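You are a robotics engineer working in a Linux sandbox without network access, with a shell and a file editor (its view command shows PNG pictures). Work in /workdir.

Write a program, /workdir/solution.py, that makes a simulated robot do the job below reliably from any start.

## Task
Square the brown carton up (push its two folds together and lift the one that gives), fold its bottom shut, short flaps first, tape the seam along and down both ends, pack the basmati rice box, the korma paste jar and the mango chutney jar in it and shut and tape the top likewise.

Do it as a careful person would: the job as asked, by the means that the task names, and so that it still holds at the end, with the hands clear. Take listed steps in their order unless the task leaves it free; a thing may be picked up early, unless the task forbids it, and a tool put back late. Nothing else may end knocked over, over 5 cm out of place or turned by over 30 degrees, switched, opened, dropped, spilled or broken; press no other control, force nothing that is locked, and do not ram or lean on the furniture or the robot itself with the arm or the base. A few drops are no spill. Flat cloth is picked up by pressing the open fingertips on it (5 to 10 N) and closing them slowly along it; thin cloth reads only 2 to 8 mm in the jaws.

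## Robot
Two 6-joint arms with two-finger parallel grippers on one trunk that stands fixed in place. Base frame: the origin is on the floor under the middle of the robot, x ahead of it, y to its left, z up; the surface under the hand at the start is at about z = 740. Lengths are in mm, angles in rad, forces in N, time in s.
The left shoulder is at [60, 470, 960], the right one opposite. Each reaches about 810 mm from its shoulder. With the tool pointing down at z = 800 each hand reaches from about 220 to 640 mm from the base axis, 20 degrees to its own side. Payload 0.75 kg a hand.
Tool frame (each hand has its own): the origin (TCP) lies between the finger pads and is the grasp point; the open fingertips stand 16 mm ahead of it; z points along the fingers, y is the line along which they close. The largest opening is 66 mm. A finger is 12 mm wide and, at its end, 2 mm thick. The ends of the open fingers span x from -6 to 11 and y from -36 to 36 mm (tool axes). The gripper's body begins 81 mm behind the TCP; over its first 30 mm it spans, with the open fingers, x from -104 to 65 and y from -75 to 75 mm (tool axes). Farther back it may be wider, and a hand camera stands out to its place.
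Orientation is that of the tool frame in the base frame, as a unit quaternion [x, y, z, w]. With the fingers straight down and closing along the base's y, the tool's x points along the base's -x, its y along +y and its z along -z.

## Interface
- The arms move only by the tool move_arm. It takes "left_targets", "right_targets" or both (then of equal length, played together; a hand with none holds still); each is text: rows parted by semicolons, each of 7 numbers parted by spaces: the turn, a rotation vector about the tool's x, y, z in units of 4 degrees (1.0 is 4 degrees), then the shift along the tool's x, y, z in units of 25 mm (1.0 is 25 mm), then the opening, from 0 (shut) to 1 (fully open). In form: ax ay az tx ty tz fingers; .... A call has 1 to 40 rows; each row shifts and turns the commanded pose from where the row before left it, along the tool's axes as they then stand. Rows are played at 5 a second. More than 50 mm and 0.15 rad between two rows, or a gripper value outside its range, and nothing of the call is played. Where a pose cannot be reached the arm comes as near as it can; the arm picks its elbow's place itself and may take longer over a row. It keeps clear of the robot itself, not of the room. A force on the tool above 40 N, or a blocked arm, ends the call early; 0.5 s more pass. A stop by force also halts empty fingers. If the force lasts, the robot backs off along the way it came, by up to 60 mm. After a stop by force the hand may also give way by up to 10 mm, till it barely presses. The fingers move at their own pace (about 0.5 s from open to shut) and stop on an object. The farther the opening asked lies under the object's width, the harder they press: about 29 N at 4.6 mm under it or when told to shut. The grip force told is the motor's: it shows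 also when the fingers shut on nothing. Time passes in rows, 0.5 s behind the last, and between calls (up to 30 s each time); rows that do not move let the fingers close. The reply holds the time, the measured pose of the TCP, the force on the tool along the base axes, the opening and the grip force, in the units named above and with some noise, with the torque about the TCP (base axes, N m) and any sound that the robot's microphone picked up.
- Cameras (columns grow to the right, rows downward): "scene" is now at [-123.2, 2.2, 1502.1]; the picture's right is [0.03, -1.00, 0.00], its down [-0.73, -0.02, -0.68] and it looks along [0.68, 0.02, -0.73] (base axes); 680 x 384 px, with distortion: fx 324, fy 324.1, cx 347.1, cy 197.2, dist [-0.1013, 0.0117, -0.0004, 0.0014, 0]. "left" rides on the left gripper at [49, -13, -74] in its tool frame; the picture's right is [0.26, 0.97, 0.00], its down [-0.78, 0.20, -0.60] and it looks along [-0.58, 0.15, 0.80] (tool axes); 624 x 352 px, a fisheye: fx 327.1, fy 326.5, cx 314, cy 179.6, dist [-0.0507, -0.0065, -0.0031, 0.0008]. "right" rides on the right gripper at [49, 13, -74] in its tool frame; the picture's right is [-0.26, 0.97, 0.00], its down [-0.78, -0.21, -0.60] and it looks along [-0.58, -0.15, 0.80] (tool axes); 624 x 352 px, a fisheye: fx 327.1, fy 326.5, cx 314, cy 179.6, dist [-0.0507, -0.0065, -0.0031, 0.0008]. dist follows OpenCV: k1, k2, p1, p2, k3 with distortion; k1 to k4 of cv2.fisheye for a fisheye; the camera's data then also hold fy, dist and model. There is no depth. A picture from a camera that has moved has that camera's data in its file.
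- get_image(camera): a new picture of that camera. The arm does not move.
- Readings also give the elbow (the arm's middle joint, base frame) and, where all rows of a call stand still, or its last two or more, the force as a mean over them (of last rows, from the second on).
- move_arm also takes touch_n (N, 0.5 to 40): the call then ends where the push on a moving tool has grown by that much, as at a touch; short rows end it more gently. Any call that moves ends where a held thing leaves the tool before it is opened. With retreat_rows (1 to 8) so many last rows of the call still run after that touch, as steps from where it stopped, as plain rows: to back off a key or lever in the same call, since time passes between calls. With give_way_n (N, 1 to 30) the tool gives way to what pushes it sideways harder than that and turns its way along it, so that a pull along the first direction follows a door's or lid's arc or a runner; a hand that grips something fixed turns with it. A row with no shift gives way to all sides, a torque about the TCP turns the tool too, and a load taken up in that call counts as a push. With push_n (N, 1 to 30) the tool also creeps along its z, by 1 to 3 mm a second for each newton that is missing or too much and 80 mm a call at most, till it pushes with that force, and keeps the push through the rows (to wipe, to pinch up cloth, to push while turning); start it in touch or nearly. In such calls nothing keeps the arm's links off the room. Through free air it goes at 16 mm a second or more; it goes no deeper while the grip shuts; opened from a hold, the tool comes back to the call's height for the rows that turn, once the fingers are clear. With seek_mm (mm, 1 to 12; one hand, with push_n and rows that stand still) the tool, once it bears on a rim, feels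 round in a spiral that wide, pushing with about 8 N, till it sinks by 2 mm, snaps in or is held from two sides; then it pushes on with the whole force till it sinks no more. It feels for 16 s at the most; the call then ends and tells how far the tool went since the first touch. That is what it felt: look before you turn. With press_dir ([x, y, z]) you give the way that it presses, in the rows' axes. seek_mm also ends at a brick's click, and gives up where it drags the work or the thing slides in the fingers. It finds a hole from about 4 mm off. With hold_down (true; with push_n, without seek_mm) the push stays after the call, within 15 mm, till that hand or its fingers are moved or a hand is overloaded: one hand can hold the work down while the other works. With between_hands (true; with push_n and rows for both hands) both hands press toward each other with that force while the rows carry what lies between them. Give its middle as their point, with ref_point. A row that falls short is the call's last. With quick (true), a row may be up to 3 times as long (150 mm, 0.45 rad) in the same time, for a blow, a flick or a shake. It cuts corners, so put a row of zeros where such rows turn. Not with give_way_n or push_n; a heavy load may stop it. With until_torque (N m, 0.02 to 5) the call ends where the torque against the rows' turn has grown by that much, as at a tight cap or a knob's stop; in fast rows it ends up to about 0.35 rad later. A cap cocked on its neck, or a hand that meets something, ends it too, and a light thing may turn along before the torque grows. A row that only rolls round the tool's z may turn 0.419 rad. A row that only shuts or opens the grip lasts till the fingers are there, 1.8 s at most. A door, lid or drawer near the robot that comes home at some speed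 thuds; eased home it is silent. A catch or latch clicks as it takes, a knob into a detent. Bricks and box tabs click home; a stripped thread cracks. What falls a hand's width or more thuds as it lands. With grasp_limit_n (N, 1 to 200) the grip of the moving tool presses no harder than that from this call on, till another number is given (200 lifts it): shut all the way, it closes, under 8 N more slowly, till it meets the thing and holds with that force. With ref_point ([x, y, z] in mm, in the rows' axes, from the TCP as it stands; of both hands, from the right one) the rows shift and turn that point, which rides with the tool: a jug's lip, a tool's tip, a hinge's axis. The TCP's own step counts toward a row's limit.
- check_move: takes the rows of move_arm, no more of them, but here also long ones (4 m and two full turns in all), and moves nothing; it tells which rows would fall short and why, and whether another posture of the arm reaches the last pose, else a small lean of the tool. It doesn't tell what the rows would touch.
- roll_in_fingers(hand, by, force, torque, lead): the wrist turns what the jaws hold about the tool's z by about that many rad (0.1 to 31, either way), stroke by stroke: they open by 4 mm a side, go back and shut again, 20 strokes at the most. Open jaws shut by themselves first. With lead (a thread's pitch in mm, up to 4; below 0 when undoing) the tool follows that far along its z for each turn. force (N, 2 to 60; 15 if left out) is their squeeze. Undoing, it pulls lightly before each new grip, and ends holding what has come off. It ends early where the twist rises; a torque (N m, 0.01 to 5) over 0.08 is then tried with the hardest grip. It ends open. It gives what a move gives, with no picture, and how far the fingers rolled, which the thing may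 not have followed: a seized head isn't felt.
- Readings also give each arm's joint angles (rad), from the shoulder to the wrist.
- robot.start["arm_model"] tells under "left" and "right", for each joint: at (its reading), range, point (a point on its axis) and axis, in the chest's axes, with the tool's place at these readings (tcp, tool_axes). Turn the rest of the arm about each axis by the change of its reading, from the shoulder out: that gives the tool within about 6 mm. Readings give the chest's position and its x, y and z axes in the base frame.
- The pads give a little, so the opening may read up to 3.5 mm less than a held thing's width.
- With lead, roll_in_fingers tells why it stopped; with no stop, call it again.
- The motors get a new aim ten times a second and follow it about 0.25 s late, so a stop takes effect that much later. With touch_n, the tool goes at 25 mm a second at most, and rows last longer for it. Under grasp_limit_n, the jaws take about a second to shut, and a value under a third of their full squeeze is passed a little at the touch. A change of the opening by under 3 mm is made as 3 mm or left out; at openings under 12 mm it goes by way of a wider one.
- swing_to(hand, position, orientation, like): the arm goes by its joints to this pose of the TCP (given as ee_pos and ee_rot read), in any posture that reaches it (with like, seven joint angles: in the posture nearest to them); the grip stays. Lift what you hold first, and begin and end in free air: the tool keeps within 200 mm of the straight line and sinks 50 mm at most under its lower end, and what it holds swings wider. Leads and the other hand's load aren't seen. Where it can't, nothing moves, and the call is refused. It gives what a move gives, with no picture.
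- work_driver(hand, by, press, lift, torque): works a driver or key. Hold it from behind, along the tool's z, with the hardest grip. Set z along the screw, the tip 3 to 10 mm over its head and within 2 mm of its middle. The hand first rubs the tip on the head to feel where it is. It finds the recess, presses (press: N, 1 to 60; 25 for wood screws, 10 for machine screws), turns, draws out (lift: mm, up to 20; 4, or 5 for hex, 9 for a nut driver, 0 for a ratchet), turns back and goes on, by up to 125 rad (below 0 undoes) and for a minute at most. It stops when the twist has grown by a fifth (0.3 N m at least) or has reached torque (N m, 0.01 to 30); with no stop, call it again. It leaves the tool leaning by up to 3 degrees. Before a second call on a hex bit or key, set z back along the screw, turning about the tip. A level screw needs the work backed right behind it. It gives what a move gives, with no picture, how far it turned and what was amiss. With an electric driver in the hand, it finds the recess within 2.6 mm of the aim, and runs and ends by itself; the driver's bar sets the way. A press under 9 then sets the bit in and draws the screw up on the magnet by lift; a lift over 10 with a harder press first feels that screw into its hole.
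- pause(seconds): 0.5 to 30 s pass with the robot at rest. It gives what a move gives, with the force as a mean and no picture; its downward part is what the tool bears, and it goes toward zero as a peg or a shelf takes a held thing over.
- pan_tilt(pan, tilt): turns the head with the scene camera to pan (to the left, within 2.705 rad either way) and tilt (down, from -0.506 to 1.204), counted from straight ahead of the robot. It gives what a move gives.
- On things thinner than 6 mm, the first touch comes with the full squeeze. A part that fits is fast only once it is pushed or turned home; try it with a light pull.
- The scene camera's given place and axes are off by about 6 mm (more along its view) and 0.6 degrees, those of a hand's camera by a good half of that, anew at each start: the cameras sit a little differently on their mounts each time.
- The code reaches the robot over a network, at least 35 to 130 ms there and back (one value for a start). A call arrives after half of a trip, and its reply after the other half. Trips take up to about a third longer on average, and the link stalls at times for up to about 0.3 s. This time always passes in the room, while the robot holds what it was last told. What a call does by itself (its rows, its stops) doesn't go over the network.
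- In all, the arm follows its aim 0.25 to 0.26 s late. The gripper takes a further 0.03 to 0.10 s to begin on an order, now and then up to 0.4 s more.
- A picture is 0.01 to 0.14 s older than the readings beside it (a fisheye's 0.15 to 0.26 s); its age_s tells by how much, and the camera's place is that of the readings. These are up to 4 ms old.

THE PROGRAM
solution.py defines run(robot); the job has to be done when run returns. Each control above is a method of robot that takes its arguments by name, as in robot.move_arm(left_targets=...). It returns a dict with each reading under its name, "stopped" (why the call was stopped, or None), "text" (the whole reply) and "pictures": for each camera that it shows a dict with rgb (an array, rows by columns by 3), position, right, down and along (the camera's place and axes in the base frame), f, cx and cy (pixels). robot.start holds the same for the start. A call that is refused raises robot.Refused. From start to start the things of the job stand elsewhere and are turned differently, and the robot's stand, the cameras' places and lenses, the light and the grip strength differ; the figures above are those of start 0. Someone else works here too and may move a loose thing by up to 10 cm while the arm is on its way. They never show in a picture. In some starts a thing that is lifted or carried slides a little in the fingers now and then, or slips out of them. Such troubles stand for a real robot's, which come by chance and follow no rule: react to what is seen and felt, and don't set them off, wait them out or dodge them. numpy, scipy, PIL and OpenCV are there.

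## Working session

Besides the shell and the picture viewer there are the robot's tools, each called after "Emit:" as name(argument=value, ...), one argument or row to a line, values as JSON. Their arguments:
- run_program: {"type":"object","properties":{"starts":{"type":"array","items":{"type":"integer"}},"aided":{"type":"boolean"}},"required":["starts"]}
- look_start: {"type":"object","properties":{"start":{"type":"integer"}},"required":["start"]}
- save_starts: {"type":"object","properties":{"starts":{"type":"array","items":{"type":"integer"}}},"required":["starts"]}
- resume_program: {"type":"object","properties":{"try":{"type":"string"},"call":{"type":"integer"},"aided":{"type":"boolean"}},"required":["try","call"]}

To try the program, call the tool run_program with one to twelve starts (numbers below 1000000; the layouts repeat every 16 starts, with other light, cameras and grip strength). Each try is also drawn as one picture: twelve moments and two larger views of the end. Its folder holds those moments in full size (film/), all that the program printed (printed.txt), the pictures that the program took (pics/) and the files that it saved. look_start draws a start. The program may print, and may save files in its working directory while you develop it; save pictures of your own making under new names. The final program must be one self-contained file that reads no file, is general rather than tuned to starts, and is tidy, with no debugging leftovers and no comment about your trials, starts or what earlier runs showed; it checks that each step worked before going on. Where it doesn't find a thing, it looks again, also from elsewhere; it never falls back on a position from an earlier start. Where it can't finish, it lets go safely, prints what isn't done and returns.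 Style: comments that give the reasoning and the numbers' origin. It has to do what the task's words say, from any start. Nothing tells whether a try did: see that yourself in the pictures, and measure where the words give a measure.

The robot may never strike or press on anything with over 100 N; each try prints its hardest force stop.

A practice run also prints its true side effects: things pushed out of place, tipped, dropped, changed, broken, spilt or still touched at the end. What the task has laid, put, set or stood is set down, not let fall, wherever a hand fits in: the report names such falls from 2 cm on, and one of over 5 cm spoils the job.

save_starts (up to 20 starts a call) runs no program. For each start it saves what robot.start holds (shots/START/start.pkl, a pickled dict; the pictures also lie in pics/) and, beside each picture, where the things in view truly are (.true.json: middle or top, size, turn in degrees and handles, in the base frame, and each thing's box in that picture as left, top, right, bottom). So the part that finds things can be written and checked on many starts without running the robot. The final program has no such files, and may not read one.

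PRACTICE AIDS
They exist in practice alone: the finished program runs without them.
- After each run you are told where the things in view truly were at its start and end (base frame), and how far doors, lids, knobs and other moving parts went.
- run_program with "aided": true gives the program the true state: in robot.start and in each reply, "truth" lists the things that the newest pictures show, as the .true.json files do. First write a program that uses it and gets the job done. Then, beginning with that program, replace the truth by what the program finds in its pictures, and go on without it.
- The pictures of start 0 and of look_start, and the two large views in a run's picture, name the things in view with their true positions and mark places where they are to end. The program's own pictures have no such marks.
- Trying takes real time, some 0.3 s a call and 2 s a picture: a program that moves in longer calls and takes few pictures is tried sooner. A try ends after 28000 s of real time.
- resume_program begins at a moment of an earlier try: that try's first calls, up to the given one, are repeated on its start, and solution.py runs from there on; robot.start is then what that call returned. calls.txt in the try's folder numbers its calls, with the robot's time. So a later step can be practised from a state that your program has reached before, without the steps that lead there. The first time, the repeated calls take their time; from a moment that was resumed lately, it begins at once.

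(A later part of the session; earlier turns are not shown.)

```bash
cd /workdir && ./sl 8 3 4 | tail -42; echo; ./sl 13 3 3
```

```text
== 3 open_up @117 t=187 real 299
 [118] l [348 151 898] e[-2 2 -2] F[0 1 3] | r [272 -396 901] e[-1 0 1] F[1 0 4] w15.9 | (409,-69) -6 lw=2
 [119] l [422 68 780] e[-2 1 -4] F[0 1 5] | r [376 -360 787] e[-2 0 -2] F[1 -1 4] w15.9 | (409,-69) -6 lw=2
 [120] lying [408.9 -69.1] psi -6.3 sh 2 flaps [0 0 0 0 0 0 0 0] tilt 0 z 742 
 [121] l [420 69 764] e[-3 2 -6] F[-3 2 5] | r [376 -360 768] e[-2 0 -3] F[1 0 5] w15.9 | (409,-69) -6 lw=2
 [122] l [420 69 759] e[-4 3 -6] F[-5 3 4] | r [376 -360 765] e[-2 0 -2] F[2 0 3] w15.9 | (409,-69) -6 lw=2
 [123] l [420 70 754] e[-4 3 -7] F[-4 3 5] | r [375 -360 760] e[-2 0 -3] F[-1 -1 4] w15.9 | (409,-69) -6 lw=2
 [124] l [420 70 754] e[-4 3 -3] F[-9 8 12] | r [374 -360 758] e[-3 0 -2] F[-3 -2 6] w15.9 | (409,-69) -6 lw=2
 [125] r [374 -360 757] e[-3 0 2] F[-9 -6 24] w15.4 | (409,-69) -6 lw=2
 [126] r [373 -341 758] e[-7 -2 -4] F[-5 -1 5] w15.9 | (409,-69) -6 lw=2
 [127] r [376 -324 758] e[-6 -4 -3] F[-6 -2 4] w15.9 | (412,-54) -7 lw=2
 [128] r [379 -321 758] e[-4 -18 -4] F[-16 -16 18] w15.9 | (414,-51) -7 lw=2
 [129] l [425 71 753] e[21 21 0] F[6 7 12] | r [381 -320 757] e[6 -20 -4] F[3 -13 9] w14.8 | (416,-50) -7 lw=2
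 [130] l [425 71 753] e[29 27 -2] F[4 12 13] | r [377 -317 778] e[5 -28 -13] F[3 -15 -6] w13.9 | (415,-50) -7 lw=10
 [131] l [424 72 754] e[21 20 -4] F[0 10 8] | r [380 -295 837] e[4 -23 -10] F[-4 -14 0] w14.8 | (415,-50) -7 lw=35
 [132] l [424 72 754] e[0 2 0] F[-8 5 11] | r [382 -318 791] e[0 0 -2] F[1 0 4] w15.9 | (416,-50) -7 lw=11
 [133] r [375 -357 795] e[-2 1 -8] F[8 2 -7] w15.9 | (416,-50) -7 lw=11
 [134] lying [415.8 -49.8] psi -6.6 sh 11 flaps [0 0 0 0 0 0 0 0] tilt 0 z 742 
 [135] l [421 83 753] e[-6 -13 0] F[7 -10 3] | r [374 -337 756] e[-6 -1 -5] F[-6 -3 5] | (416,-50) -7 lw=11
 [136] l [426 73 753] e[18 18 -2] F[0 10 13] | r [380 -289 814] e[-1 -22 -14] F[-1 -11 -1] | (419,-48) -7 lw=33
 [137] l [411 62 761] e[-3 4 -13] F[5 -2 -2] | r [388 -194 877] e[-2 -7 -7] F[-9 -8 0] | (407,-64) -5 t2 lw=91
 [138] l [429 84 761] e[11 14 -13] F[5 3 -2] | r [403 -144 877] e[5 -19 -11] F[-10 -15 -1] | (420,-57) -7 t2 lw=107
 [139] l [417 70 753] e[-7 -1 0] F[-10 10 16] | r [383 -276 828] e[-4 -1 -9] F[8 4 -3] | (415,-55) -6 lw=48
 [140] l [418 108 754] e[-10 -3 -15] F[7 -7 -6] | r [379 -314 843] e[-3 0 -9] F[9 3 -4] | (415,-55) -6 lw=48
 [141] l [349 186 930] e[-1 -1 -10] F[9 -5 -2] | r [282 -363 936] e[-1 -1 -4] F[7 3 0] | (415,-55) -6 lw=48
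 [142] l [300 468 1052] e[-50 281 112] F[2 -1 -4] | 
 [143] r [299 -470 1052] e[16 -108 112] F[0 1 -5] | 
 [146] lying [415.1 -55.5] psi -5.9 sh 48 flaps [0 0 0 0 0 0 0 0] tilt 0 z 742 
== 4 stand_up @146 t=241 real 409
 [147] r [270 -144 995] e[-3 -2 -4] F[-3 -8 0] w65.8 | (415,-55) -6 lw=48
 [148] r [273 -142 890] e[0 0 0] F[0 2 4] w65.8 | (415,-55) -6 lw=48
 [149] r [305 -145 862] e[1 0 -3] F[0 2 4] w65.8 | (415,-55) -6 lw=48
 >>[150] stopped in row 6 (right hand): the held thing left the tool; the commanded pose is now the measured one
 [150] r [314 -151 890] e[-29 -2 -59] F[0 0 1] w18.0 | (415,-53) -4 t7 bbf=-3 ftf=2 lw=46
 ((3, 42, 0.5), (10, 35, 0.3), (17, 28, 0.15), (22, 24, 0))]}, step=8, spin=3, rest=3)
<run_path>.Setback: stopped in row 6 (right hand): the held thing left the tool; the commanded pose is now the measured one

== 3 open_up @48 t=67 real 114
 [49] l [342 168 899] e[-1 2 -1] F[0 0 4] | r [314 -382 900] e[-1 -2 0] F[1 0 4] w16.0 | (418,-51) -0 lw=2
 [50] l [417 88 780] e[-1 2 -3] F[1 1 4] | r [418 -345 786] e[-1 -1 -3] F[1 -2 4] w16.0 | (418,-51) -0 lw=2
 [51] lying [417.8 -51.4] psi -0.3 sh 2 flaps [0 0 0 0 0 0 0 0] tilt 0 z 742 
 [52] l [416 89 763] e[-2 3 -5] F[-3 3 5] | r [418 -345 770] e[-1 -1 -2] F[1 0 5] w16.0 | (418,-51) -0 lw=2
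 [53] l [415 89 758] e[-3 3 -6] F[-3 3 4] | r [417 -345 767] e[-1 -1 -2] F[2 -1 5] w16.0 | (418,-51) -0 lw=2
 [54] l [415 89 755] e[-3 4 -5] F[-2 2 4] | r [417 -345 762] e[-1 -1 -2] F[1 -1 4] w16.0 | (418,-51) -0 lw=2
 [55] l [415 90 752] e[-3 4 -4] F[-5 5 7] | r [417 -345 759] e[-1 -1 -1] F[1 -1 7] w16.0 | (418,-51) -0 lw=2
 [56] l [415 89 752] e[-3 4 -1] F[-11 11 16] | r [417 -345 759] e[-1 -1 2] F[-7 -4 17] w15.5 | (418,-51) -0 lw=2
 [57] r [418 -344 759] e[-1 -21 -4] F[-9 -14 15] w16.6 | (418,-51) -0 lw=2
 [58] r [418 -344 759] e[-1 -22 -6] F[-5 -12 9] w16.8 | (418,-51) -0 lw=2
 [59] r [412 -323 759] e[-7 -1 -7] F[-3 -1 -1] w16.0 | (419,-47) -1 lw=2
 [60] r [412 -304 762] e[-7 -3 -5] F[-4 -3 3] w15.9 | (421,-28) -2 lw=2
 [61] r [420 -301 761] e[2 -19 -5] F[-7 -11 5] w14.8 | (426,-25) -2 lw=2
 [62] l [421 92 752] e[21 18 0] F[5 7 11] | r [421 -301 760] e[12 -27 -7] F[8 -11 3] w14.8 | (427,-25) -2 lw=2
 [63] l [421 92 752] e[26 24 -2] F[5 10 10] | r [416 -298 781] e[11 -38 -15] F[6 -15 -6] w13.7 | (426,-25) -2 t1 lw=6
 [64] l [420 92 752] e[19 18 -3] F[5 5 5] | r [416 -273 841] e[9 -27 -12] F[0 -12 0] w14.7 | (425,-25) -3 lw=35
 [65] l [419 93 752] e[1 1 0] F[-5 4 8] | r [416 -294 796] e[-3 4 -2] F[1 2 3] w16.2 | (424,-24) -2 t1 lw=15
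 [66] r [407 -314 798] e[-11 24 -10] F[6 15 -10] w17.6 | (409,-41) -1 t3 lw=8
 [67] lying [408.9 -40.8] psi -1.0 sh 8 flaps [0 0 1 0 0 0 1 0] tilt 3 z 751 
 [68] l [400 95 752] e[-18 -22 0] F[4 -12 5] | r [414 -320 762] e[-4 -4 -3] F[-5 -3 6] | (423,-53) -2 lw=2
 >>[69] stopped in row 8 (left hand): the force on the tool passed its limit at 40 N (the readings are from after the stop); the commanded pose is now the measured o
 [69] l [403 93 752] e[-2 15 -2] F[-1 2 4] | r [413 -292 762] e[3 -48 -71] F[4 1 0] | (422,-24) -2 t1 lw=2
<run_path>.Setback: stopped in row 8 (left hand): the force on the tool passed its limit at 40 N (the readings are from after the stop); the commanded pose is now th
```

```bash
cd /workdir && ./sl 9 3 4 | tail -34; echo; ./sl 11 3 4 | tail -32
```

```text
== 3 open_up @90 t=135 real 195
 [91] l [348 148 897] e[-2 2 -3] F[0 0 3] | r [282 -398 900] e[-1 0 0] F[1 0 3] w16.0 | (412,-72) -5 lw=2
 [92] l [424 66 778] e[0 2 -6] F[2 -1 3] | r [384 -364 788] e[-2 0 -1] F[1 -1 4] w16.0 | (412,-72) -5 lw=2
 [93] lying [411.8 -72. ] psi -4.6 sh 2 flaps [0 0 0 0 0 0 0 0] tilt 0 z 742 
 [94] l [422 67 766] e[-2 3 -5] F[1 1 4] | r [384 -364 769] e[-3 0 -2] F[-2 -1 4] w16.0 | (412,-72) -5 lw=2
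 [95] l [422 67 761] e[-2 3 -6] F[0 1 4] | r [384 -364 765] e[-3 0 -2] F[-1 0 5] w16.0 | (412,-72) -5 lw=2
 [96] l [422 67 760] e[-2 3 -2] F[-7 7 11] | r [383 -364 761] e[-4 0 -2] F[-2 -1 5] w16.0 | (412,-72) -5 lw=2
 [97] r [383 -364 758] e[-4 0 -1] F[-6 -3 11] w16.0 | (412,-72) -5 lw=2
 [98] r [383 -343 759] e[-5 0 -2] F[-5 -1 4] w16.0 | (413,-68) -5 lw=2
 [99] r [387 -334 758] e[-3 -12 -4] F[-11 -11 11] w15.2 | (414,-59) -5 lw=2
 [100] r [390 -332 758] e[-1 -20 -4] F[-13 -15 12] w14.8 | (417,-57) -5 lw=2
 [101] l [426 70 760] e[22 20 0] F[4 9 14] | r [390 -332 757] e[8 -23 -4] F[2 -15 9] w14.4 | (418,-57) -5 lw=2
 [102] l [426 70 760] e[29 28 -2] F[3 15 14] | r [387 -328 780] e[7 -30 -12] F[6 -16 -6] w12.9 | (417,-57) -5 lw=10
 [103] l [425 70 760] e[21 20 -4] F[0 9 8] | r [388 -303 840] e[5 -22 -9] F[0 -12 0] w14.1 | (417,-57) -6 lw=35
 [104] l [424 70 761] e[0 1 0] F[-6 4 9] | r [390 -328 793] e[0 1 -1] F[1 -1 3] w16.0 | (403,-57) -2 lw=15
 [105] r [384 -369 795] e[-3 0 -8] F[7 2 -7] w16.0 | (374,-97) 3 t1 lw=14
 [106] lying [374.1 -96.9] psi 3.3 sh 14 flaps [0 0 0 0 0 0 1 0] tilt 1 z 744 
 [107] l [421 81 761] e[-6 -13 0] F[8 -13 4] | r [386 -349 758] e[-3 -3 -3] F[-6 -3 6] | (363,-81) 6 t1 lw=2
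 [108] l [423 78 760] e[14 25 -3] F[-7 24 22] | r [389 -306 815] e[2 -29 -13] F[-2 -16 -2] | (357,-53) 8 t1 lw=24
 [109] l [431 82 768] e[17 26 -14] F[2 10 1] | r [410 -219 899] e[15 -22 13] F[-12 -19 30] | (374,-54) 13 t3 ltf=8 lw=72
 [110] l [436 93 767] e[18 24 -14] F[6 7 0] | r [403 -134 904] e[1 1 15] F[-12 -12 23] | (389,-65) 14 t4 btf=-7 ltf=24 lw=111
 [111] l [430 78 760] e[6 9 0] F[-7 12 16] | r [397 -295 837] e[4 -10 -1] F[2 -5 7] | (377,-52) 6 ltf=3 lw=32
 [112] l [419 105 761] e[-9 -4 -15] F[7 -8 -5] | r [386 -325 845] e[-4 0 -8] F[8 3 -5] | (376,-51) 5 ltf=3 lw=31
 [113] l [347 185 930] e[-3 -1 -10] F[8 -5 -1] | r [289 -370 936] e[0 -1 -4] F[7 1 -1] | (376,-51) 5 ltf=3 lw=31
 [114] l [299 469 1052] e[-51 283 112] F[0 0 -5] | 
 [115] r [299 -469 1052] e[9 -100 112] F[2 0 -4] | 
 [118] lying [375.9 -51.7] psi 4.9 sh 31 flaps [0 0 0 0 3 0 -1 -1] tilt 0 z 742 
== 4 stand_up @118 t=186 real 290
 [119] r [254 -193 964] e[0 -2 -1] F[-1 1 4] w66.1 | (376,-52) 5 lw=31
 [120] r [254 -193 855] e[-1 -1 0] F[-1 1 3] w66.1 | (376,-52) 5 ltf=3 lw=31
 >>[121] right hand out of reach, approached as far as the arm can: row 5 (row 5: the arm would meet the robot's body; short by 8.0 mm and 0.017 rad)
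 [121] r [275 -191 834] e[-11 -3 4] F[-2 -4 4] w66.1 | (376,-52) 5 ltf=3 lw=31
<run_path>.Setback: an arm fell short of its way

 [86] l [393 50 760] e[-2 3 -5] F[-1 2 4] | r [439 -381 765] e[-4 -1 -2] F[-2 0 4] w15.9 | (410,-89) 6 lw=2
 [87] l [393 50 756] e[-3 3 -5] F[-2 2 4] | r [439 -382 761] e[-4 -1 -3] F[-3 0 4] w15.9 | (410,-89) 6 lw=2
 [88] l [392 51 751] e[-3 4 -6] F[-6 6 7] | r [439 -382 757] e[-4 -1 -2] F[-2 -1 4] w15.9 | (410,-89) 6 lw=2
 [89] l [392 51 751] e[-3 4 -2] F[-8 9 11] | r [438 -382 754] e[-4 -1 -2] F[-4 -1 7] w15.9 | (410,-89) 6 lw=2
 [90] r [438 -382 753] e[-4 -2 2] F[-9 -2 18] w15.0 | (410,-89) 6 lw=2
 [91] r [438 -360 754] e[-3 0 -4] F[1 0 2] w15.9 | (409,-84) 6 lw=2
 [92] r [436 -342 754] e[-1 -5 -4] F[1 -3 3] w15.6 | (408,-68) 6 lw=2
 [93] r [437 -342 753] e[2 -21 -4] F[-1 -11 12] w15.3 | (408,-67) 6 lw=2
 [94] l [395 50 751] e[15 14 0] F[1 9 14] | r [438 -341 753] e[8 -31 -4] F[3 -15 10] w14.7 | (409,-68) 6 lw=2
 [95] l [395 50 751] e[20 18 -2] F[1 12 12] | r [439 -337 776] e[13 -41 -11] F[10 -16 -6] w13.5 | (410,-67) 6 lw=10
 [96] l [395 50 751] e[14 13 -3] F[-1 9 9] | r [434 -314 834] e[9 -32 -9] F[2 -13 -1] w14.4 | (409,-67) 6 lw=35
 [97] l [394 50 751] e[-1 0 0] F[-3 3 8] | r [434 -336 786] e[-4 2 -2] F[-1 0 3] w16.2 | (408,-67) 6 lw=15
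 [98] r [428 -352 788] e[-15 26 -11] F[-1 12 -6] w17.7 | (397,-78) 6 t3 lw=8
 [99] lying [396.9 -78.3] psi 6.3 sh 8 flaps [0 0 0 0 0 0 1 0] tilt 3 z 750 
 [100] l [373 50 752] e[-19 -25 1] F[7 -21 -2] | r [428 -332 756] e[-12 24 0] F[-7 9 9] | (391,-66) 8 lw=2
 [101] l [385 47 751] e[2 8 -2] F[-8 16 16] | r [436 -322 811] e[10 -40 -12] F[1 -16 -1] | (401,-69) 7 lw=22
 [102] l [397 59 756] e[9 19 -16] F[0 8 1] | r [438 -241 888] e[21 -37 7] F[-5 -17 22] | (412,-59) 6 t1 lw=63
 [103] l [390 61 754] e[1 9 -17] F[6 0 -7] | r [427 -150 905] e[16 -7 22] F[-4 -8 24] | (409,-59) 7 t2 lw=99
 [104] l [402 59 751] e[7 8 0] F[-4 9 13] | r [435 -302 833] e[2 -8 -1] F[2 -2 6] | (414,-60) 4 lw=32
 [105] l [382 88 752] e[-9 -2 -14] F[7 -9 -6] | r [434 -335 836] e[-4 -1 -12] F[9 3 -5] | (414,-60) 4 lw=31
 [106] l [316 173 930] e[-2 0 -10] F[7 -5 -2] | r [334 -372 933] e[0 -1 -7] F[8 2 0] | (414,-60) 4 lw=31
 [107] l [300 468 1052] e[-19 295 112] F[1 -1 -5] | 
 [108] r [299 -469 1052] e[-34 -97 112] F[1 0 -6] | 
 [111] lying [413.8 -59.8] psi 3.7 sh 31 flaps [0 0 0 0 0 0 1 0] tilt 0 z 742 
== 4 stand_up @111 t=184 real 323
 [112] r [289 -198 963] e[0 -1 -2] F[0 1 4] w66.0 | (414,-60) 4 lw=31
 [113] r [289 -198 855] e[0 -1 0] F[0 3 4] w66.0 | (414,-60) 4 lw=31
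 [114] r [317 -198 826] e[-4 -4 -5] F[-2 -5 4] w66.0 | (414,-60) 4 lw=31
 >>[115] stopped in row 7 (right hand): the held thing left the tool; the commanded pose is now the measured one
 [115] r [328 -196 859] e[-25 -4 -58] F[-1 1 1] w18.9 | (419,-61) 4 t8 bbf=-4 ftf=2 lw=33
 ((3, 42, 0.5), (10, 35, 0.3), (17, 28, 0.15), (22, 24, 0))]}, step=8, spin=3, rest=3)
<run_path>.Setback: stopped in row 7 (right hand): the held thing left the tool; the commanded pose is now the measured one
```

```bash
cd /workdir && ./sl 12 3 6 | tail -75
```

```text
== 3 open_up @60 t=92 real 145
 [61] l [359 125 894] e[-3 4 -6] F[-7 4 1] | r [304 -415 900] e[0 0 0] F[1 0 5] w15.8 | (427,-98) -3 lw=2
 [62] l [434 41 778] e[0 3 -6] F[2 -1 3] | r [412 -391 788] e[1 -1 0] F[3 0 4] w15.8 | (427,-98) -3 lw=2
 [63] lying [426.8 -98.1] psi -3.1 sh 2 flaps [0 0 0 0 0 0 0 0] tilt 0 z 742 
 [64] l [434 42 766] e[-1 3 -5] F[2 -1 4] | r [412 -392 770] e[0 -1 0] F[2 -2 4] w15.8 | (427,-98) -3 lw=2
 [65] l [433 42 760] e[-1 4 -6] F[-2 1 5] | r [411 -392 765] e[0 -1 -1] F[2 0 4] w15.8 | (427,-98) -3 lw=2
 [66] l [433 42 760] e[-1 4 -2] F[-5 6 11] | r [411 -391 762] e[0 -1 -1] F[2 0 4] w15.8 | (427,-98) -3 lw=2
 [67] r [411 -391 758] e[0 -1 0] F[1 0 3] w15.8 | (427,-98) -3 lw=2
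 [68] r [411 -392 758] e[0 -1 3] F[-4 -1 17] w15.5 | (427,-98) -3 lw=2
 [69] r [408 -371 758] e[-4 -1 -4] F[-1 0 2] w15.8 | (427,-96) -3 lw=2
 [70] r [408 -353 758] e[-5 -3 -3] F[-6 -2 4] w15.8 | (429,-78) -4 lw=2
 [71] r [410 -353 758] e[-4 -22 -4] F[-14 -14 17] w15.5 | (430,-78) -4 lw=2
 [72] l [434 42 760] e[21 20 0] F[4 10 15] | r [411 -352 757] e[4 -26 -4] F[-1 -15 13] w14.9 | (431,-78) -4 lw=2
 [73] l [434 42 760] e[29 28 -2] F[3 12 15] | r [413 -349 782] e[8 -35 -10] F[7 -16 -5] w13.9 | (431,-78) -3 lw=11
 [74] l [434 42 760] e[20 20 -4] F[2 8 10] | r [412 -325 839] e[5 -27 -9] F[-1 -13 0] w14.9 | (430,-78) -4 lw=36
 [75] l [434 42 760] e[-1 1 0] F[-8 8 11] | r [412 -349 791] e[-1 0 -2] F[2 1 4] w15.8 | (430,-78) -3 lw=11
 [76] r [409 -390 794] e[-3 -1 -9] F[9 1 -7] w15.8 | (430,-78) -3 lw=11
 [77] lying [430.2 -77.9] psi -3.4 sh 11 flaps [0 0 0 0 0 0 0 0] tilt 0 z 742 
 [78] l [429 55 760] e[-7 -12 0] F[9 -12 4] | r [407 -370 758] e[-5 -2 -2] F[-5 -1 4] | (430,-78) -3 lw=11
 [79] l [436 45 760] e[19 18 -2] F[0 10 11] | r [409 -318 817] e[-1 -22 -11] F[-3 -10 -2] | (434,-76) -4 lw=35
 [80] l [424 36 766] e[0 7 -16] F[5 -2 -3] | r [412 -224 879] e[-2 -8 -7] F[-8 -6 0] | (422,-87) -2 t1 lw=87
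 [81] l [438 60 760] e[10 19 -21] F[10 0 -7] | r [424 -174 877] e[5 -20 -11] F[-10 -15 0] | (432,-87) -3 t2 lw=105
 [82] l [429 42 760] e[-5 0 0] F[-10 11 17] | r [414 -305 832] e[-2 0 -6] F[6 2 0] | (431,-79) -3 lw=46
 [83] l [425 76 760] e[-11 -6 -15] F[6 -9 -5] | r [411 -344 843] e[-3 1 -10] F[9 2 -5] | (431,-79) -3 lw=45
 [84] l [360 157 924] e[0 -4 -16] F[10 -6 -3] | r [310 -382 938] e[0 0 -2] F[8 0 0] | (431,-79) -3 lw=45
 [85] l [302 468 1056] e[-58 308 116] F[8 -1 3] | 
 [86] r [299 -469 1052] e[-11 -87 112] F[0 0 -6] | 
 [87] lying [430.9 -79.4] psi -3.1 sh 45 flaps [0 0 0 0 0 0 0 0] tilt 0 z 742 
== 4 stand_up @87 t=145 real 243
 [88] r [290 -179 992] e[-2 -1 -2] F[1 2 6] w66.0 | (431,-79) -3 lw=45
 [89] r [292 -178 883] e[0 0 -1] F[1 2 3] w66.0 | (431,-79) -3 lw=45
 [90] r [324 -181 857] e[0 -1 -2] F[-1 2 3] w66.0 | (431,-79) -3 lw=45
 [91] r [358 -186 929] e[-4 -4 -14] F[0 0 -6] w2.3 | (433,-75) -5 t23 bbf=-3 ftf=3 lw=39
 [92] r [404 -104 1020] e[-1 -1 -9] F[-11 -12 -7] w2.3 | (339,-51) -1 t1 bbf=-2 lw=53
 [93] r [405 -103 1000] e[0 0 -8] F[6 5 4] w2.3 | (340,-50) -1 t1 bbf=-2 lw=53
 [94] r [405 -103 996] e[0 0 -8] F[2 2 3] w2.3 | (340,-50) -1 t1 bbf=-2 lw=53
 [95] r [406 -104 992] e[1 0 -9] F[6 6 2] w2.3 | (341,-50) -1 t1 bbf=-2 lw=53
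 [96] r [405 -104 986] e[0 -1 -10] F[3 3 1] w2.3 | (340,-51) -1 t1 bbf=-2 lw=53
 [97] r [405 -104 982] e[0 -1 -10] F[7 7 4] w2.3 | (340,-51) -1 t1 bbf=-2 lw=53
 [98] r [406 -103 981] e[0 0 -8] F[11 12 9] w2.3 | (340,-50) -1 t1 lw=53
 [99] r [405 -103 981] e[0 0 -8] F[-3 -3 0] w29.4 | (341,-49) -1 lw=53
 [100] r [332 -181 1031] e[2 2 -9] F[8 9 4] w29.4 | (341,-50) -1 lw=53
 [101] r [302 -469 1057] e[-28 -286 17] F[7 0 3] w29.4 | 
 [102] bottom up [340.9 -50.3] psi -1.1 sh 53 flaps [0 0 0 -1 -1 0 1 0] tilt 0 z 866 
== 5 square @102 t=172 real 291
 [103] l [276 158 1021] e[-4 7 -5] F[-5 8 -2] w51.5 | r [264 -245 1022] e[-1 -3 -4] F[-5 -6 -3] w52.5 | (341,-50) -1 lw=53
 [104] l [341 62 1018] e[-2 3 -8] F[-8 13 -6] w51.5 | r [339 -162 1021] e[0 -1 -5] F[-7 -8 -5] w52.5 | (341,-50) -1 lw=53
 [105] l [342 60 978] e[-1 0 -3] F[1 -1 4] w51.5 | r [339 -161 979] e[0 -1 -2] F[1 0 4] w52.5 | (341,-50) -1 lw=53
 [106] l [342 60 977] e[-1 0 -4] F[-1 1 3] w2.3 | r [339 -161 978] e[0 0 -3] F[1 3 3] w2.3 | (340,-50) -1 lbf=2 lw=52
 [107] l [350 61 977] e[-2 1 -4] F[-2 4 5] w3.6 | r [358 -168 978] e[6 -8 -3] F[2 -1 6] w3.0 | (354,-53) 1 ftf=-3 lw=135
 [108] l [304 52 977] e[11 6 -4] F[8 -8 11] w2.6 | r [404 -156 978] e[3 -9 -3] F[-8 -11 2] w2.3 | (355,-52) 25 btf=-3 lw=119
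 [109] l [254 13 978] e[5 7 -3] F[-5 14 2] w2.3 | r [442 -121 978] e[7 -10 -3] F[-9 -11 3] w2.3 | (349,-54) 56 btf=3 ftf=6 lw=91
 [110] bottom up [348.8 -54. ] psi 55.7 sh 91 flaps [-1 0 0 -1 -1 0 6 3] tilt 0 z 866 
 [111] l [244 8 978] e[5 4 -3] F[2 -4 9] w2.3 | r [439 -115 978] e[8 -11 -3] F[-6 -11 1] w2.3 | (343,-54) 59 ftf=6 lw=89
 [112] bottom up [343. -53.7] psi 59.0 sh 89 flaps [-1 0 0 -1 -1 0 6 0] tilt 0 z 866 
== 6 fold_short_bottom @112 t=191 real 338
 [113] l [244 7 978] e[-2 1 6] F[1 -4 18] w2.3 | r [439 -114 978] e[16 -17 -3] F[3 -5 6] w2.6 | (343,-54) 59 ftf=6 lw=89
 [114] r [406 -85 974] e[16 -13 -6] F[-7 -13 -4] w45.5 | (339,-54) 60 t2 ftf=8 lbf=2 lw=89 rbf=36
 [115] r [390 -85 908] e[-2 2 -13] F[13 12 3] | (342,-50) 62 ftf=6 lw=88 rbf=108
 [116] l [241 8 968] e[0 1 -4] F[1 -2 4] w39.3 | (342,-50) 62 ftf=2 lw=88 rbf=109
 [117] l [241 8 1029] e[0 2 -8] F[-6 14 -6] w39.3 | (342,-50) 62 ftf=2 lw=88 rbf=109
 [118] l [187 121 1028] e[3 -2 -9] F[2 -10 3] | (342,-51) 62 ftf=2 lw=88 rbf=109
 [119] l [220 20 990] e[-2 0 -2] F[1 -1 4] | (342,-51) 62 ftf=2 lw=88 rbf=109
 [120] l [293 -25 927] e[-1 -1 -2] F[0 -1 5] | (406,-89) 64 lbf=2 lw=87 rbf=66
 [121] l [242 0 885] e[-1 -2 3] F[0 -1 8] | r [441 -120 874] e[-3 -4 -8] F[-9 -8 1] | (436,-110) 64 bbf=-2 ftf=2 lbf=-57 lw=86 rbf=67
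 [122] l [284 -15 932] e[1 3 -24] F[3 -7 -5] | r [400 -92 932] e[-2 -3 -23] F[2 2 -6] | (458,-113) 66 bbf=-2 lbf=-28 lw=86 rbf=67
 [123] l [240 82 1025] e[2 0 -12] F[4 -11 3] | r [330 -168 1026] e[1 3 -11] F[9 8 2] | (458,-112) 66 bbf=-2 lbf=-28 lw=86 rbf=67
 [124] l [302 469 1056] e[64 387 19] F[8 0 2] | 
 [125] r [302 -469 1056] e[-27 -298 19] F[7 0 4] | 
 [126] bottom up [458.4 -112.9] psi 66.0 sh 86 flaps [-28 67 -1 -2 -1 0 1 1] tilt 0 z 866 
== done @ 126 real 411
```

```bash
cd /workdir && ls runs/107_start1 runs/105_start3 | head -30; ls -a . work | head -70; git log --oneline 2>/dev/null | head
```

```text
runs/105_start3:
calls.txt
film
film.png
log.txt
p
pics
printed.txt
solution.py
state

runs/107_start1:
calls.txt
film
film.png
log.txt
p
pics
printed.txt
solution.py
state
.:
.
..
__pycache__
bld
dev
last
lg
mk
pics
rr
runs
shots
sl
solution.py
src
st
start0
vis
work

work:
.
..
a.png
cm.py
crop.py
dry.py
dry2.py
ks.py
lay.py
lay2.py
m.png
m2.png
m3.png
mont.py
pk.py
sheet.py
t.py
u.py
```

```bash
cd /workdir && git init -q . 2>/dev/null; printf 'runs\nshots\npics\n__pycache__\n*.png\nstart0\n' > .gitignore; git add -A >/dev/null 2>&1; git -c user.name=x -c user.email=x@x commit -qm "state at run 108" ; awk '/def open_up/,/def stand_up/' runs/107_start1/solution.py; awk '/def fold_short_bottom/,/def fold_long_bottom/' runs/105_start3/solution.py; for s in 1 5 7 10 13 14; do ./sl $s 4 6 107 | grep 'bottom up\|lying\|Setback' | cut -c1-110; echo; done
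```

```text
    def open_up(self):
        # The right crease is 8.7 mm high: jaws 16.5 mm apart and leaned by 25 degrees put the inner tip there.
        for jaws, push in ((16.5, 19), (20, 23), (13, 23), (16.5, 26)):
            frame, hold = self.carton.frame, dict(jaws=jaws, left=(37, 90))
            offsets = self.break_toggle(frame, hold, push)
            if offsets:
                break
            self.look()
        else:
            raise Setback("the flat carton does not open")

        def stage(shear, push=0, **more):
            return self.at_folds(frame, shear, push, **hold, **more)

        # Any farther, and the left wall would meet the left gripper.
        self.through(offsets, stage(48, 9), stage(62, 7), stage(75, 5), step=8, spin=3, rest=2)
        self.through(offsets, stage(55, 3), stage(38, up=5), step=12, spin=4)
        held = self.look(frame=Frame(frame.at(offsets["left"] @ frame.u, 0, 0), frame.psi), shear=40)
        self.through(offsets, stage(35, gap=45, up=15), step=12, rest=1)
        if held.local(self.look(shear=30).c)[0] < -22:
            self.free_from_crease(offsets["left"][2])
        self.arms.leave(HANDS, TABLE + 200)
        self.look()

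    def free_from_crease(self, table):
        """The carton follows the right fingertip, which has lodged in the crease. The left one pins it by its left wall."""
        arms, frame = self.arms, self.carton.frame

        def on_left_wall(up):
            return fingers_at("left", frame.at(HALF_LONG - 18, 0, TABLE + table + up), frame.u, 20, 90)

        arms.shift({"left": 35 * Z}, step=12)
        arms.glide({"left": on_left_wall(45)}, step=15, rest=1)
        arms.settle({"left": on_left_wall(45).p})
        arms.shift({"left": -42 * Z}, step=7, rest=2)
        arms.shift({"right": -45 * frame.u + 10 * Z}, step=8, rest=2)
        if frame.local(self.look(shear=25).c)[0] < -22:
            raise Setback("the right fingertip is caught in the crease")

    def stand_up(self):
    def fold_short_bottom(self):
        """The squared carton still springs back by 10 degrees, and then its short flaps jam on the long ones.

        So the left hand presses it on the table till the right flap is far enough in to keep it square.
        """
        arms, frame, high = self.arms, self.carton.frame, HINGE[BOTTOM_UP] + 120

        def way(hand, *stages, **more):
            return [on_short_flap(hand, frame, BOTTOM_UP, *stage, **more) for stage in stages]

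        pinch = arms.aim["left"]
        arms.shift({"left": Z * (arms.measured("left").p[2] - 10 - pinch.p[2])}, step=6, rest=1)
        # Once it is let go, the right flap's spring pushes the light carton some 25 mm toward the left hand.
        for hand, gap in (("right", 24), ("left", 48)):
            arms.let_go({hand: 0.6})
            arms.glide({hand: arms.raised(hand, high)}, step=14)
            arms.come({hand: way(hand, (0, 64, 20), gap=gap)[0]}, high)
            arms.glide({hand: way(hand, *self.FOLD_IN)}, step=7, rest=1)
        arms.glide({h: way(h, *self.FOLD_DOWN) for h in HANDS}, step=7, rest=1)
        arms.glide({h: way(h, *self.CREASE) for h in HANDS}, step=7, spin=4, rest=3)
        arms.glide({h: way(h, *self.BACK_OUT) for h in HANDS}, step=8, spin=4)
        arms.leave(HANDS, high)
        self.look(flaps=(85, 85, 0, 0, 0, 0, 0, 0))

    def fold_long_bottom(self):
<run_path>.Setback: an arm fell short of its way


<run_path>.Setback: an arm fell short of its way

 [92] bottom up [359.2 -54.5] psi 3.7 sh 19 flaps [0 -1 0 1 -1 1 1 -1] tilt 0 z 866 
 [100] bottom up [344.7 -51.5] psi 56.7 sh 90 flaps [0 2 0 1 -2 -1 0 0] tilt 0 z 866 
 [118] bottom up [339.7 -56.3] psi 57.1 sh 87 flaps [93 94 -1 -1 -1 -1 1 1] tilt 0 z 866 

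 [91] bottom up [355.4 -44.9] psi -2.3 sh 21 flaps [0 0 0 0 -1 1 1 0] tilt 0 z 866 
 [99] bottom up [339.2 -52.9] psi 57.6 sh 89 flaps [0 0 0 0 -1 -2 -3 2] tilt 0 z 867 

 [126] bottom up [347.6 -25.5] psi 1.8 sh 22 flaps [0 0 0 -4 -1 1 2 -1] tilt 0 z 866 
 [134] bottom up [341. -60.6] psi 56.6 sh 90 flaps [-1 -1 0 -4 -2 -1 0 0] tilt 0 z 866 
 [136] bottom up [344.5 -56.9] psi 58.8 sh 89 flaps [-2 -1 0 -4 -2 -1 0 0] tilt 0 z 866 
bash: git: command not found
```

```bash
cd /workdir && rm .gitignore; ./sl 13 4 6 107 | cut -c1-150 | tail -42; ./sl 3 5 6 105 | cut -c1-150
```

```text
 [77] r [325 -171 848] e[-2 -5 -10] F[0 2 -5] w4.2 | (432,-18) -1 t20 bbf=-13 ftf=2 lw=2
 [78] r [383 -120 1022] e[-1 -2 -7] F[-8 -10 -6] w2.3 | (355,-46) -2 t2 bbf=-2 lw=22
 [79] r [384 -119 1011] e[0 -1 -4] F[0 1 2] w2.3 | (356,-44) -2 t2 bbf=-2 lw=22
 [80] r [384 -119 1007] e[0 -1 -4] F[2 1 3] w2.3 | (356,-44) -2 t1 bbf=-2 lw=22
 [81] r [384 -119 1002] e[0 -1 -5] F[3 2 4] w2.3 | (356,-44) -2 t1 bbf=-2 lw=22
 [82] r [383 -119 998] e[0 -1 -5] F[2 2 2] w2.3 | (355,-45) -2 t2 bbf=-2 lw=22
 [83] r [383 -120 994] e[0 -2 -6] F[2 3 3] w2.3 | (355,-45) -2 t1 bbf=-2 lw=22
 [84] r [384 -120 990] e[0 -2 -5] F[2 2 3] w2.3 | (355,-45) -2 t1 bbf=-2 lw=22
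 [85] r [384 -120 988] e[1 -2 -3] F[5 5 9] w2.3 | (356,-44) -2 lw=21
 [86] r [384 -121 986] e[0 -1 -5] F[3 2 3] w29.4 | (356,-44) -2 lw=21
 [87] r [310 -200 1031] e[1 1 -9] F[8 8 2] w29.4 | (356,-45) -2 lw=21
 [88] r [302 -469 1056] e[-8 -269 16] F[7 1 1] w29.4 | 
 [91] bottom up [355.4 -44.9] psi -2.3 sh 21 flaps [0 0 0 0 -1 1 1 0] tilt 0 z 866 
== 5 square @91 t=133 real 221
 [92] l [306 122 1019] e[-2 3 -7] F[-5 7 -2] w44.5 | r [269 -209 1021] e[-1 -4 -5] F[-4 -5 -2] w44.5 | (356,-45) -2 lw=21
 [93] l [372 31 1018] e[0 2 -8] F[-9 12 -5] w44.5 | r [339 -122 1019] e[0 -3 -7] F[-6 -8 -4] w44.5 | (356,-44) -2 lw=21
 [94] l [372 31 974] e[0 2 -7] F[-8 11 -3] w44.5 | r [340 -121 979] e[1 -2 -2] F[1 0 4] w44.5 | (354,-44) -2 t1 lw=21
 [95] l [372 31 974] e[0 2 -7] F[2 -2 3] w2.3 | r [340 -121 978] e[1 -2 -2] F[0 -1 4] w2.3 | (353,-46) -1 lw=19
 [96] l [374 82 974] e[-4 -5 -7] F[6 -9 9] w2.7 | r [329 -189 979] e[4 -2 -2] F[6 6 10] w2.6 | (350,-55) 4 lw=124
 [97] l [327 75 974] e[7 3 -8] F[8 -9 7] w2.3 | r [372 -177 979] e[-2 -3 -2] F[-8 -7 3] w2.3 | (348,-52) 27 lw=106
 [98] l [269 41 974] e[0 2 -7] F[-4 10 0] w2.3 | r [413 -144 979] e[-2 -2 -2] F[-9 -9 2] w2.3 | (339,-53) 58 btf=2 ftf=-3 lw=89
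 [99] bottom up [339.2 -52.9] psi 57.6 sh 89 flaps [0 0 0 0 -1 -2 -3 2] tilt 0 z 867 
== 6 fold_short_bottom @99 t=153 real 264
 [100] l [268 38 973] e[-1 -1 9] F[1 -1 20] w2.5 | (338,-54) 58 ftf=-2 lw=88
 [101] r [413 -144 978] e[0 0 -3] F[-3 -2 1] w39.4 | (337,-56) 59 lw=88
 [102] r [412 -145 1030] e[-1 -1 -7] F[-9 -8 -5] w39.4 | (337,-56) 58 lw=88
 [103] r [375 -199 1024] e[1 1 -13] F[11 7 1] | (337,-56) 59 lw=88
 [104] r [458 -130 985] e[1 -2 -7] F[-14 -9 -4] | (337,-56) 59 lw=88
 [105] r [415 -104 962] e[25 -20 -6] F[19 5 10] | (345,-22) 79 t1 bbf=-2 btf=-3 fbf=-2 ftf=-2 lbf=2 lw=65 rbf=10
 [106] l [260 33 961] e[0 0 -3] F[0 0 3] w39.6 | (330,-10) 78 t1 bbf=-3 fbf=-2 lw=62 rbf=10
 [107] l [260 34 1024] e[-1 1 -13] F[-2 5 -5] w39.6 | (330,-10) 78 t1 bbf=-3 fbf=-2 lw=62 rbf=10
 [108] l [169 139 1030] e[1 0 -8] F[2 -7 1] | (330,-10) 78 t1 bbf=-3 fbf=-2 lw=62 rbf=10
 [109] l [200 35 989] e[-2 0 -3] F[0 0 3] | (330,-10) 78 t1 bbf=-3 fbf=-2 lw=62 rbf=10
 [110] l [281 -12 960] e[-5 2 -7] F[-6 12 1] | (354,-50) 79 bbf=-7 fbf=-6 lbf=7 lw=26 rbf=9
 [111] l [290 -21 925] e[-1 1 -4] F[-1 0 5] | r [403 -96 930] e[15 -13 1] F[7 -1 8] | (356,-57) 83 t2 bbf=-5 fbf=-4 ftf=-2 lbf=5 lw=18 rbf=6
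 [112] l [268 -1 910] e[28 -7 28] F[12 -11 29] | r [430 -99 914] e[-8 19 31] F[-16 -10 26] | (357,-53) 83 bbf=-4 btf=3 ftf=-2 lbf=-3 lw=18 rbf=2 rtf=-
 [113] l [281 -14 933] e[0 2 -23] F[3 -10 -4] | r [397 -94 944] e[-1 -4 -12] F[-7 -7 -2] | (349,-49) 93 t6 bbf=-2 lbf=2 lw=22 rbf=4
 [114] l [237 84 1025] e[2 0 -12] F[4 -10 2] | r [325 -171 1025] e[0 1 -12] F[9 7 3] | (361,-47) 85 lw=46 rbf=4
 [115] l [302 470 1056] e[67 385 19] F[6 -1 2] | 
 [116] r [302 -468 1056] e[-23 -296 19] F[8 1 3] | 
 no carton in truth {'wooden bead', 'brown carton', 'korma paste jar', 'lid', 'mango chutney jar', 'red tape gun', 'red candle', 'white candle', 'gold
== done @ 119 real 362
== 5 square @97 t=150 real 231
 [98] l [296 123 1019] e[-4 2 -7] F[-6 8 -3] w49.4 | r [266 -244 1021] e[-2 -5 -5] F[-4 -5 -1] w49.6 | (352,-63) -0 lw=28
 [99] l [360 32 1017] e[-2 1 -9] F[-10 15 -7] w49.4 | r [340 -161 1019] e[-2 -3 -7] F[-7 -6 -4] w49.6 | (352,-63) -0 lw=28
 [100] l [361 32 976] e[-1 2 -5] F[-5 7 0] w49.4 | r [342 -159 979] e[0 -1 -2] F[0 1 4] w49.6 | (352,-63) -0 lw=28
 [101] l [362 32 973] e[0 2 -8] F[-11 16 0] w2.6 | r [342 -159 977] e[-1 -2 -4] F[0 0 1] w2.7 | (353,-63) 0 lw=28
 [102] l [362 69 973] e[-2 -4 -8] F[5 -8 4] w3.4 | r [342 -173 977] e[3 0 -4] F[5 6 6] w3.4 | (357,-46) 3 lbf=2 lw=126 rbf=3
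 [103] l [313 60 973] e[7 2 -8] F[9 -11 8] w2.6 | r [386 -162 977] e[-2 -2 -4] F[-8 -7 0] w2.6 | (354,-45) 27 btf=-2 ftf=3 lbf=2 lw=108 rbf=3
 [104] l [259 24 973] e[1 2 -8] F[-5 11 -1] w2.6 | r [425 -128 977] e[-1 -2 -4] F[-9 -9 0] w2.6 | (346,-45) 57 lbf=2 rbf=3
 [105] bottom up [345.5 -45.3] psi 56.9 sh 90 flaps [2 3 0 0 -2 0 -1 1] tilt 0 z 866 
 [106] l [253 15 973] e[0 2 -8] F[-7 14 0] w2.6 | r [424 -128 977] e[0 2 -4] F[9 10 10] w2.6 | (342,-49) 59 lbf=2 lw=89 rbf=3
 [107] bottom up [342. -49.5] psi 59.2 sh 89 flaps [2 3 0 0 -2 0 0 1] tilt 0 z 867 
== 6 fold_short_bottom @107 t=171 real 274
 [108] l [253 12 973] e[0 -1 10] F[2 -1 22] w2.9 | (341,-51) 60 lbf=4 lw=88 rbf=3
 [109] r [424 -130 974] e[0 -1 -7] F[-10 -10 -3] w39.7 | (340,-53) 60 ftf=2 lbf=4 lw=88
 [110] r [424 -130 1029] e[0 -1 -8] F[-10 -11 -6] w39.7 | (340,-53) 60 ftf=2 lbf=4 lw=88
 [111] r [381 -192 1025] e[2 1 -12] F[10 7 3] | (340,-53) 60 btf=-2 ftf=2 lbf=3 lw=88
 [112] r [461 -123 984] e[-1 -3 -8] F[-11 -8 -4] | (340,-53) 60 btf=-2 ftf=2 lbf=3 lw=88
 [113] r [406 -90 958] e[13 -12 -9] F[12 6 6] | (337,-52) 61 t1 btf=-4 ftf=4 lbf=6 lw=87 rbf=64
 [114] l [245 8 959] e[-1 0 -4] F[0 0 4] w39.8 | (322,-43) 61 lw=87 rbf=60
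 [115] l [245 10 1029] e[-1 1 -8] F[-6 15 -6] w39.8 | (322,-43) 61 lw=87 rbf=60
 [116] l [168 137 1030] e[0 -2 -7] F[1 -9 3] | (322,-43) 61 lw=87 rbf=60
 [117] l [200 33 990] e[-1 -1 -2] F[-1 -2 5] | (322,-43) 61 lw=87 rbf=60
 [118] l [276 -10 960] e[-12 2 -7] F[-8 12 2] | (330,-49) 61 bbf=-2 fbf=-2 ftf=2 lbf=62 lw=86 rbf=61
 [119] l [290 -21 927] e[-3 -1 -2] F[0 -2 6] | r [397 -84 927] e[6 -5 -2] F[6 2 7] | (332,-50) 60 ftf=2 lbf=95 lw=87 rbf=101
 [120] l [271 10 881] e[29 3 -2] F[18 -23 6] | r [408 -81 879] e[-36 31 -3] F[-19 -4 5] | (334,-39) 60 btf=5 lbf=151 lw=87 rbf=153
 [121] l [283 -9 930] e[0 5 -26] F[1 -1 -7] | r [399 -86 934] e[-3 -1 -22] F[1 2 -5] | (336,-47) 61 lbf=94 lw=87 rbf=95
 [122] l [238 85 1025] e[2 -1 -12] F[5 -11 3] | r [329 -165 1027] e[0 2 -10] F[9 8 2] | (336,-47) 61 lbf=94 lw=87 rbf=95
 [123] l [302 470 1057] e[66 384 20] F[6 0 2] | 
 [124] r [302 -469 1057] e[-27 -301 20] F[7 1 2] | 
 [125] bottom up [335.5 -46.8] psi 60.9 sh 87 flaps [94 95 -1 -1 -1 0 1 1] tilt 0 z 866 
```

```bash
cd /workdir && awk '/def break_toggle/,/def open_up/' runs/107_start1/solution.py; cat work/dry2.py | head -60
```

```text
    def break_toggle(self, frame, hold, push):
        """Flat, the walls are a toggle only 3 mm off its dead point, which gives only to a push right at the creases.

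        Gives the hands' offsets with the carton held open by 36 degrees, or None if it stays flat.
        """
        offsets = self.close_in(frame, hold)

        def stage(shear, push=0, **more):
            return self.at_folds(frame, shear, push, **hold, **more)

        self.through(offsets, stage(0, 14), step=7, rest=1)
        flat = self.span()
        self.through(offsets, stage(8, push), stage(12, push), step=6, rest=3)
        self.through(offsets, stage(20, 0.85 * push), stage(36, 14), step=6, rest=2)
        # Opened by 30 degrees, the folds are 12 mm nearer to each other.
        if 8 < flat - self.span() < 45:
            return offsets
        self.through(offsets, stage(15, 8), stage(0, 5), stage(0, gap=10, up=15), step=7)
        self.arms.leave(HANDS, TABLE + 160)

    def open_up(self):
"""kinematic dry run of the built solution.py: no physics, the eyes see what is expected"""
import sys,pickle,glob,json,os,numpy as np
os.makedirs('/tmp/dry',exist_ok=True); os.chdir('/tmp/dry')
exec(open('/workdir/solution.py').read())
def dry(n):
    start=pickle.load(open(f'/workdir/shots/{n}/start.pkl','rb'))
    for f in glob.glob(f'/workdir/shots/{n}/pics/*.true.json'):
        for t in json.load(open(f))['things']: TRUTH[_short(t['name'])]=t; FRESH.add(_short(t['name']))
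    class R: pass
    r=R(); r.start=start
    Arms.call=lambda s,c,**k:dict(stopped=None,text='')
    Arms.measured=lambda s,h:s.aim[h]._replace(grip=None) if hasattr(s,'aim') else HOME[h]
    Arms.set_down=lambda s,H:s.shift({h:Z*(z-4-s.aim[h].p[2]) for h,z in H.items()})
    Arms.width=lambda s,h:45 if h=='left' else 22
    job=Job(r); e=job.eyes=TruthEyes(job.arms); flat=true_carton(TRUTH,FRESH); t=TRUTH['inside']; flat=Carton(LYING,Frame(vec(*t['top'])+45*heading(t['yaw']+90),t['yaw']+90),2,(0,)*8)
    e.flat_carton=lambda:flat; e.carton=lambda g:g; e.good_under_hand=lambda n,g:g; e.roller=lambda g:g; e.gun_under_hand=lambda g:g; e.pic=lambda *a,**k:0
    e.gun=lambda:Frame(flat.frame.c+vec(5,-410,0),10); g0=e.goods(); e.goods=lambda:dict(g0)
    pk=job.parking
    def parking(nm,room):
        r=g0[nm]=pk(nm,room); out.append(f'{nm[0]}{r.p[:2]}{r.yaw}'); return r
    job.parking=parking; out=[]
    for s in Job.STEPS:
        try: getattr(job,s)()
        except (Setback,GiveUp) as x:
            tb=[l for l in traceback.format_exc().splitlines() if 'line' in l and 'File' in l]; print(n,s,x,[l.split('line ')[1] for l in tb[1:]])
            job.arms.aim={h:HOME[h].gripping(0) for h in HANDS}
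    print(n,*out)
for n in (map(int,sys.argv[1:]) if sys.argv[1:] else range(16)): TRUTH.clear(); FRESH.clear(); dry(n)
```

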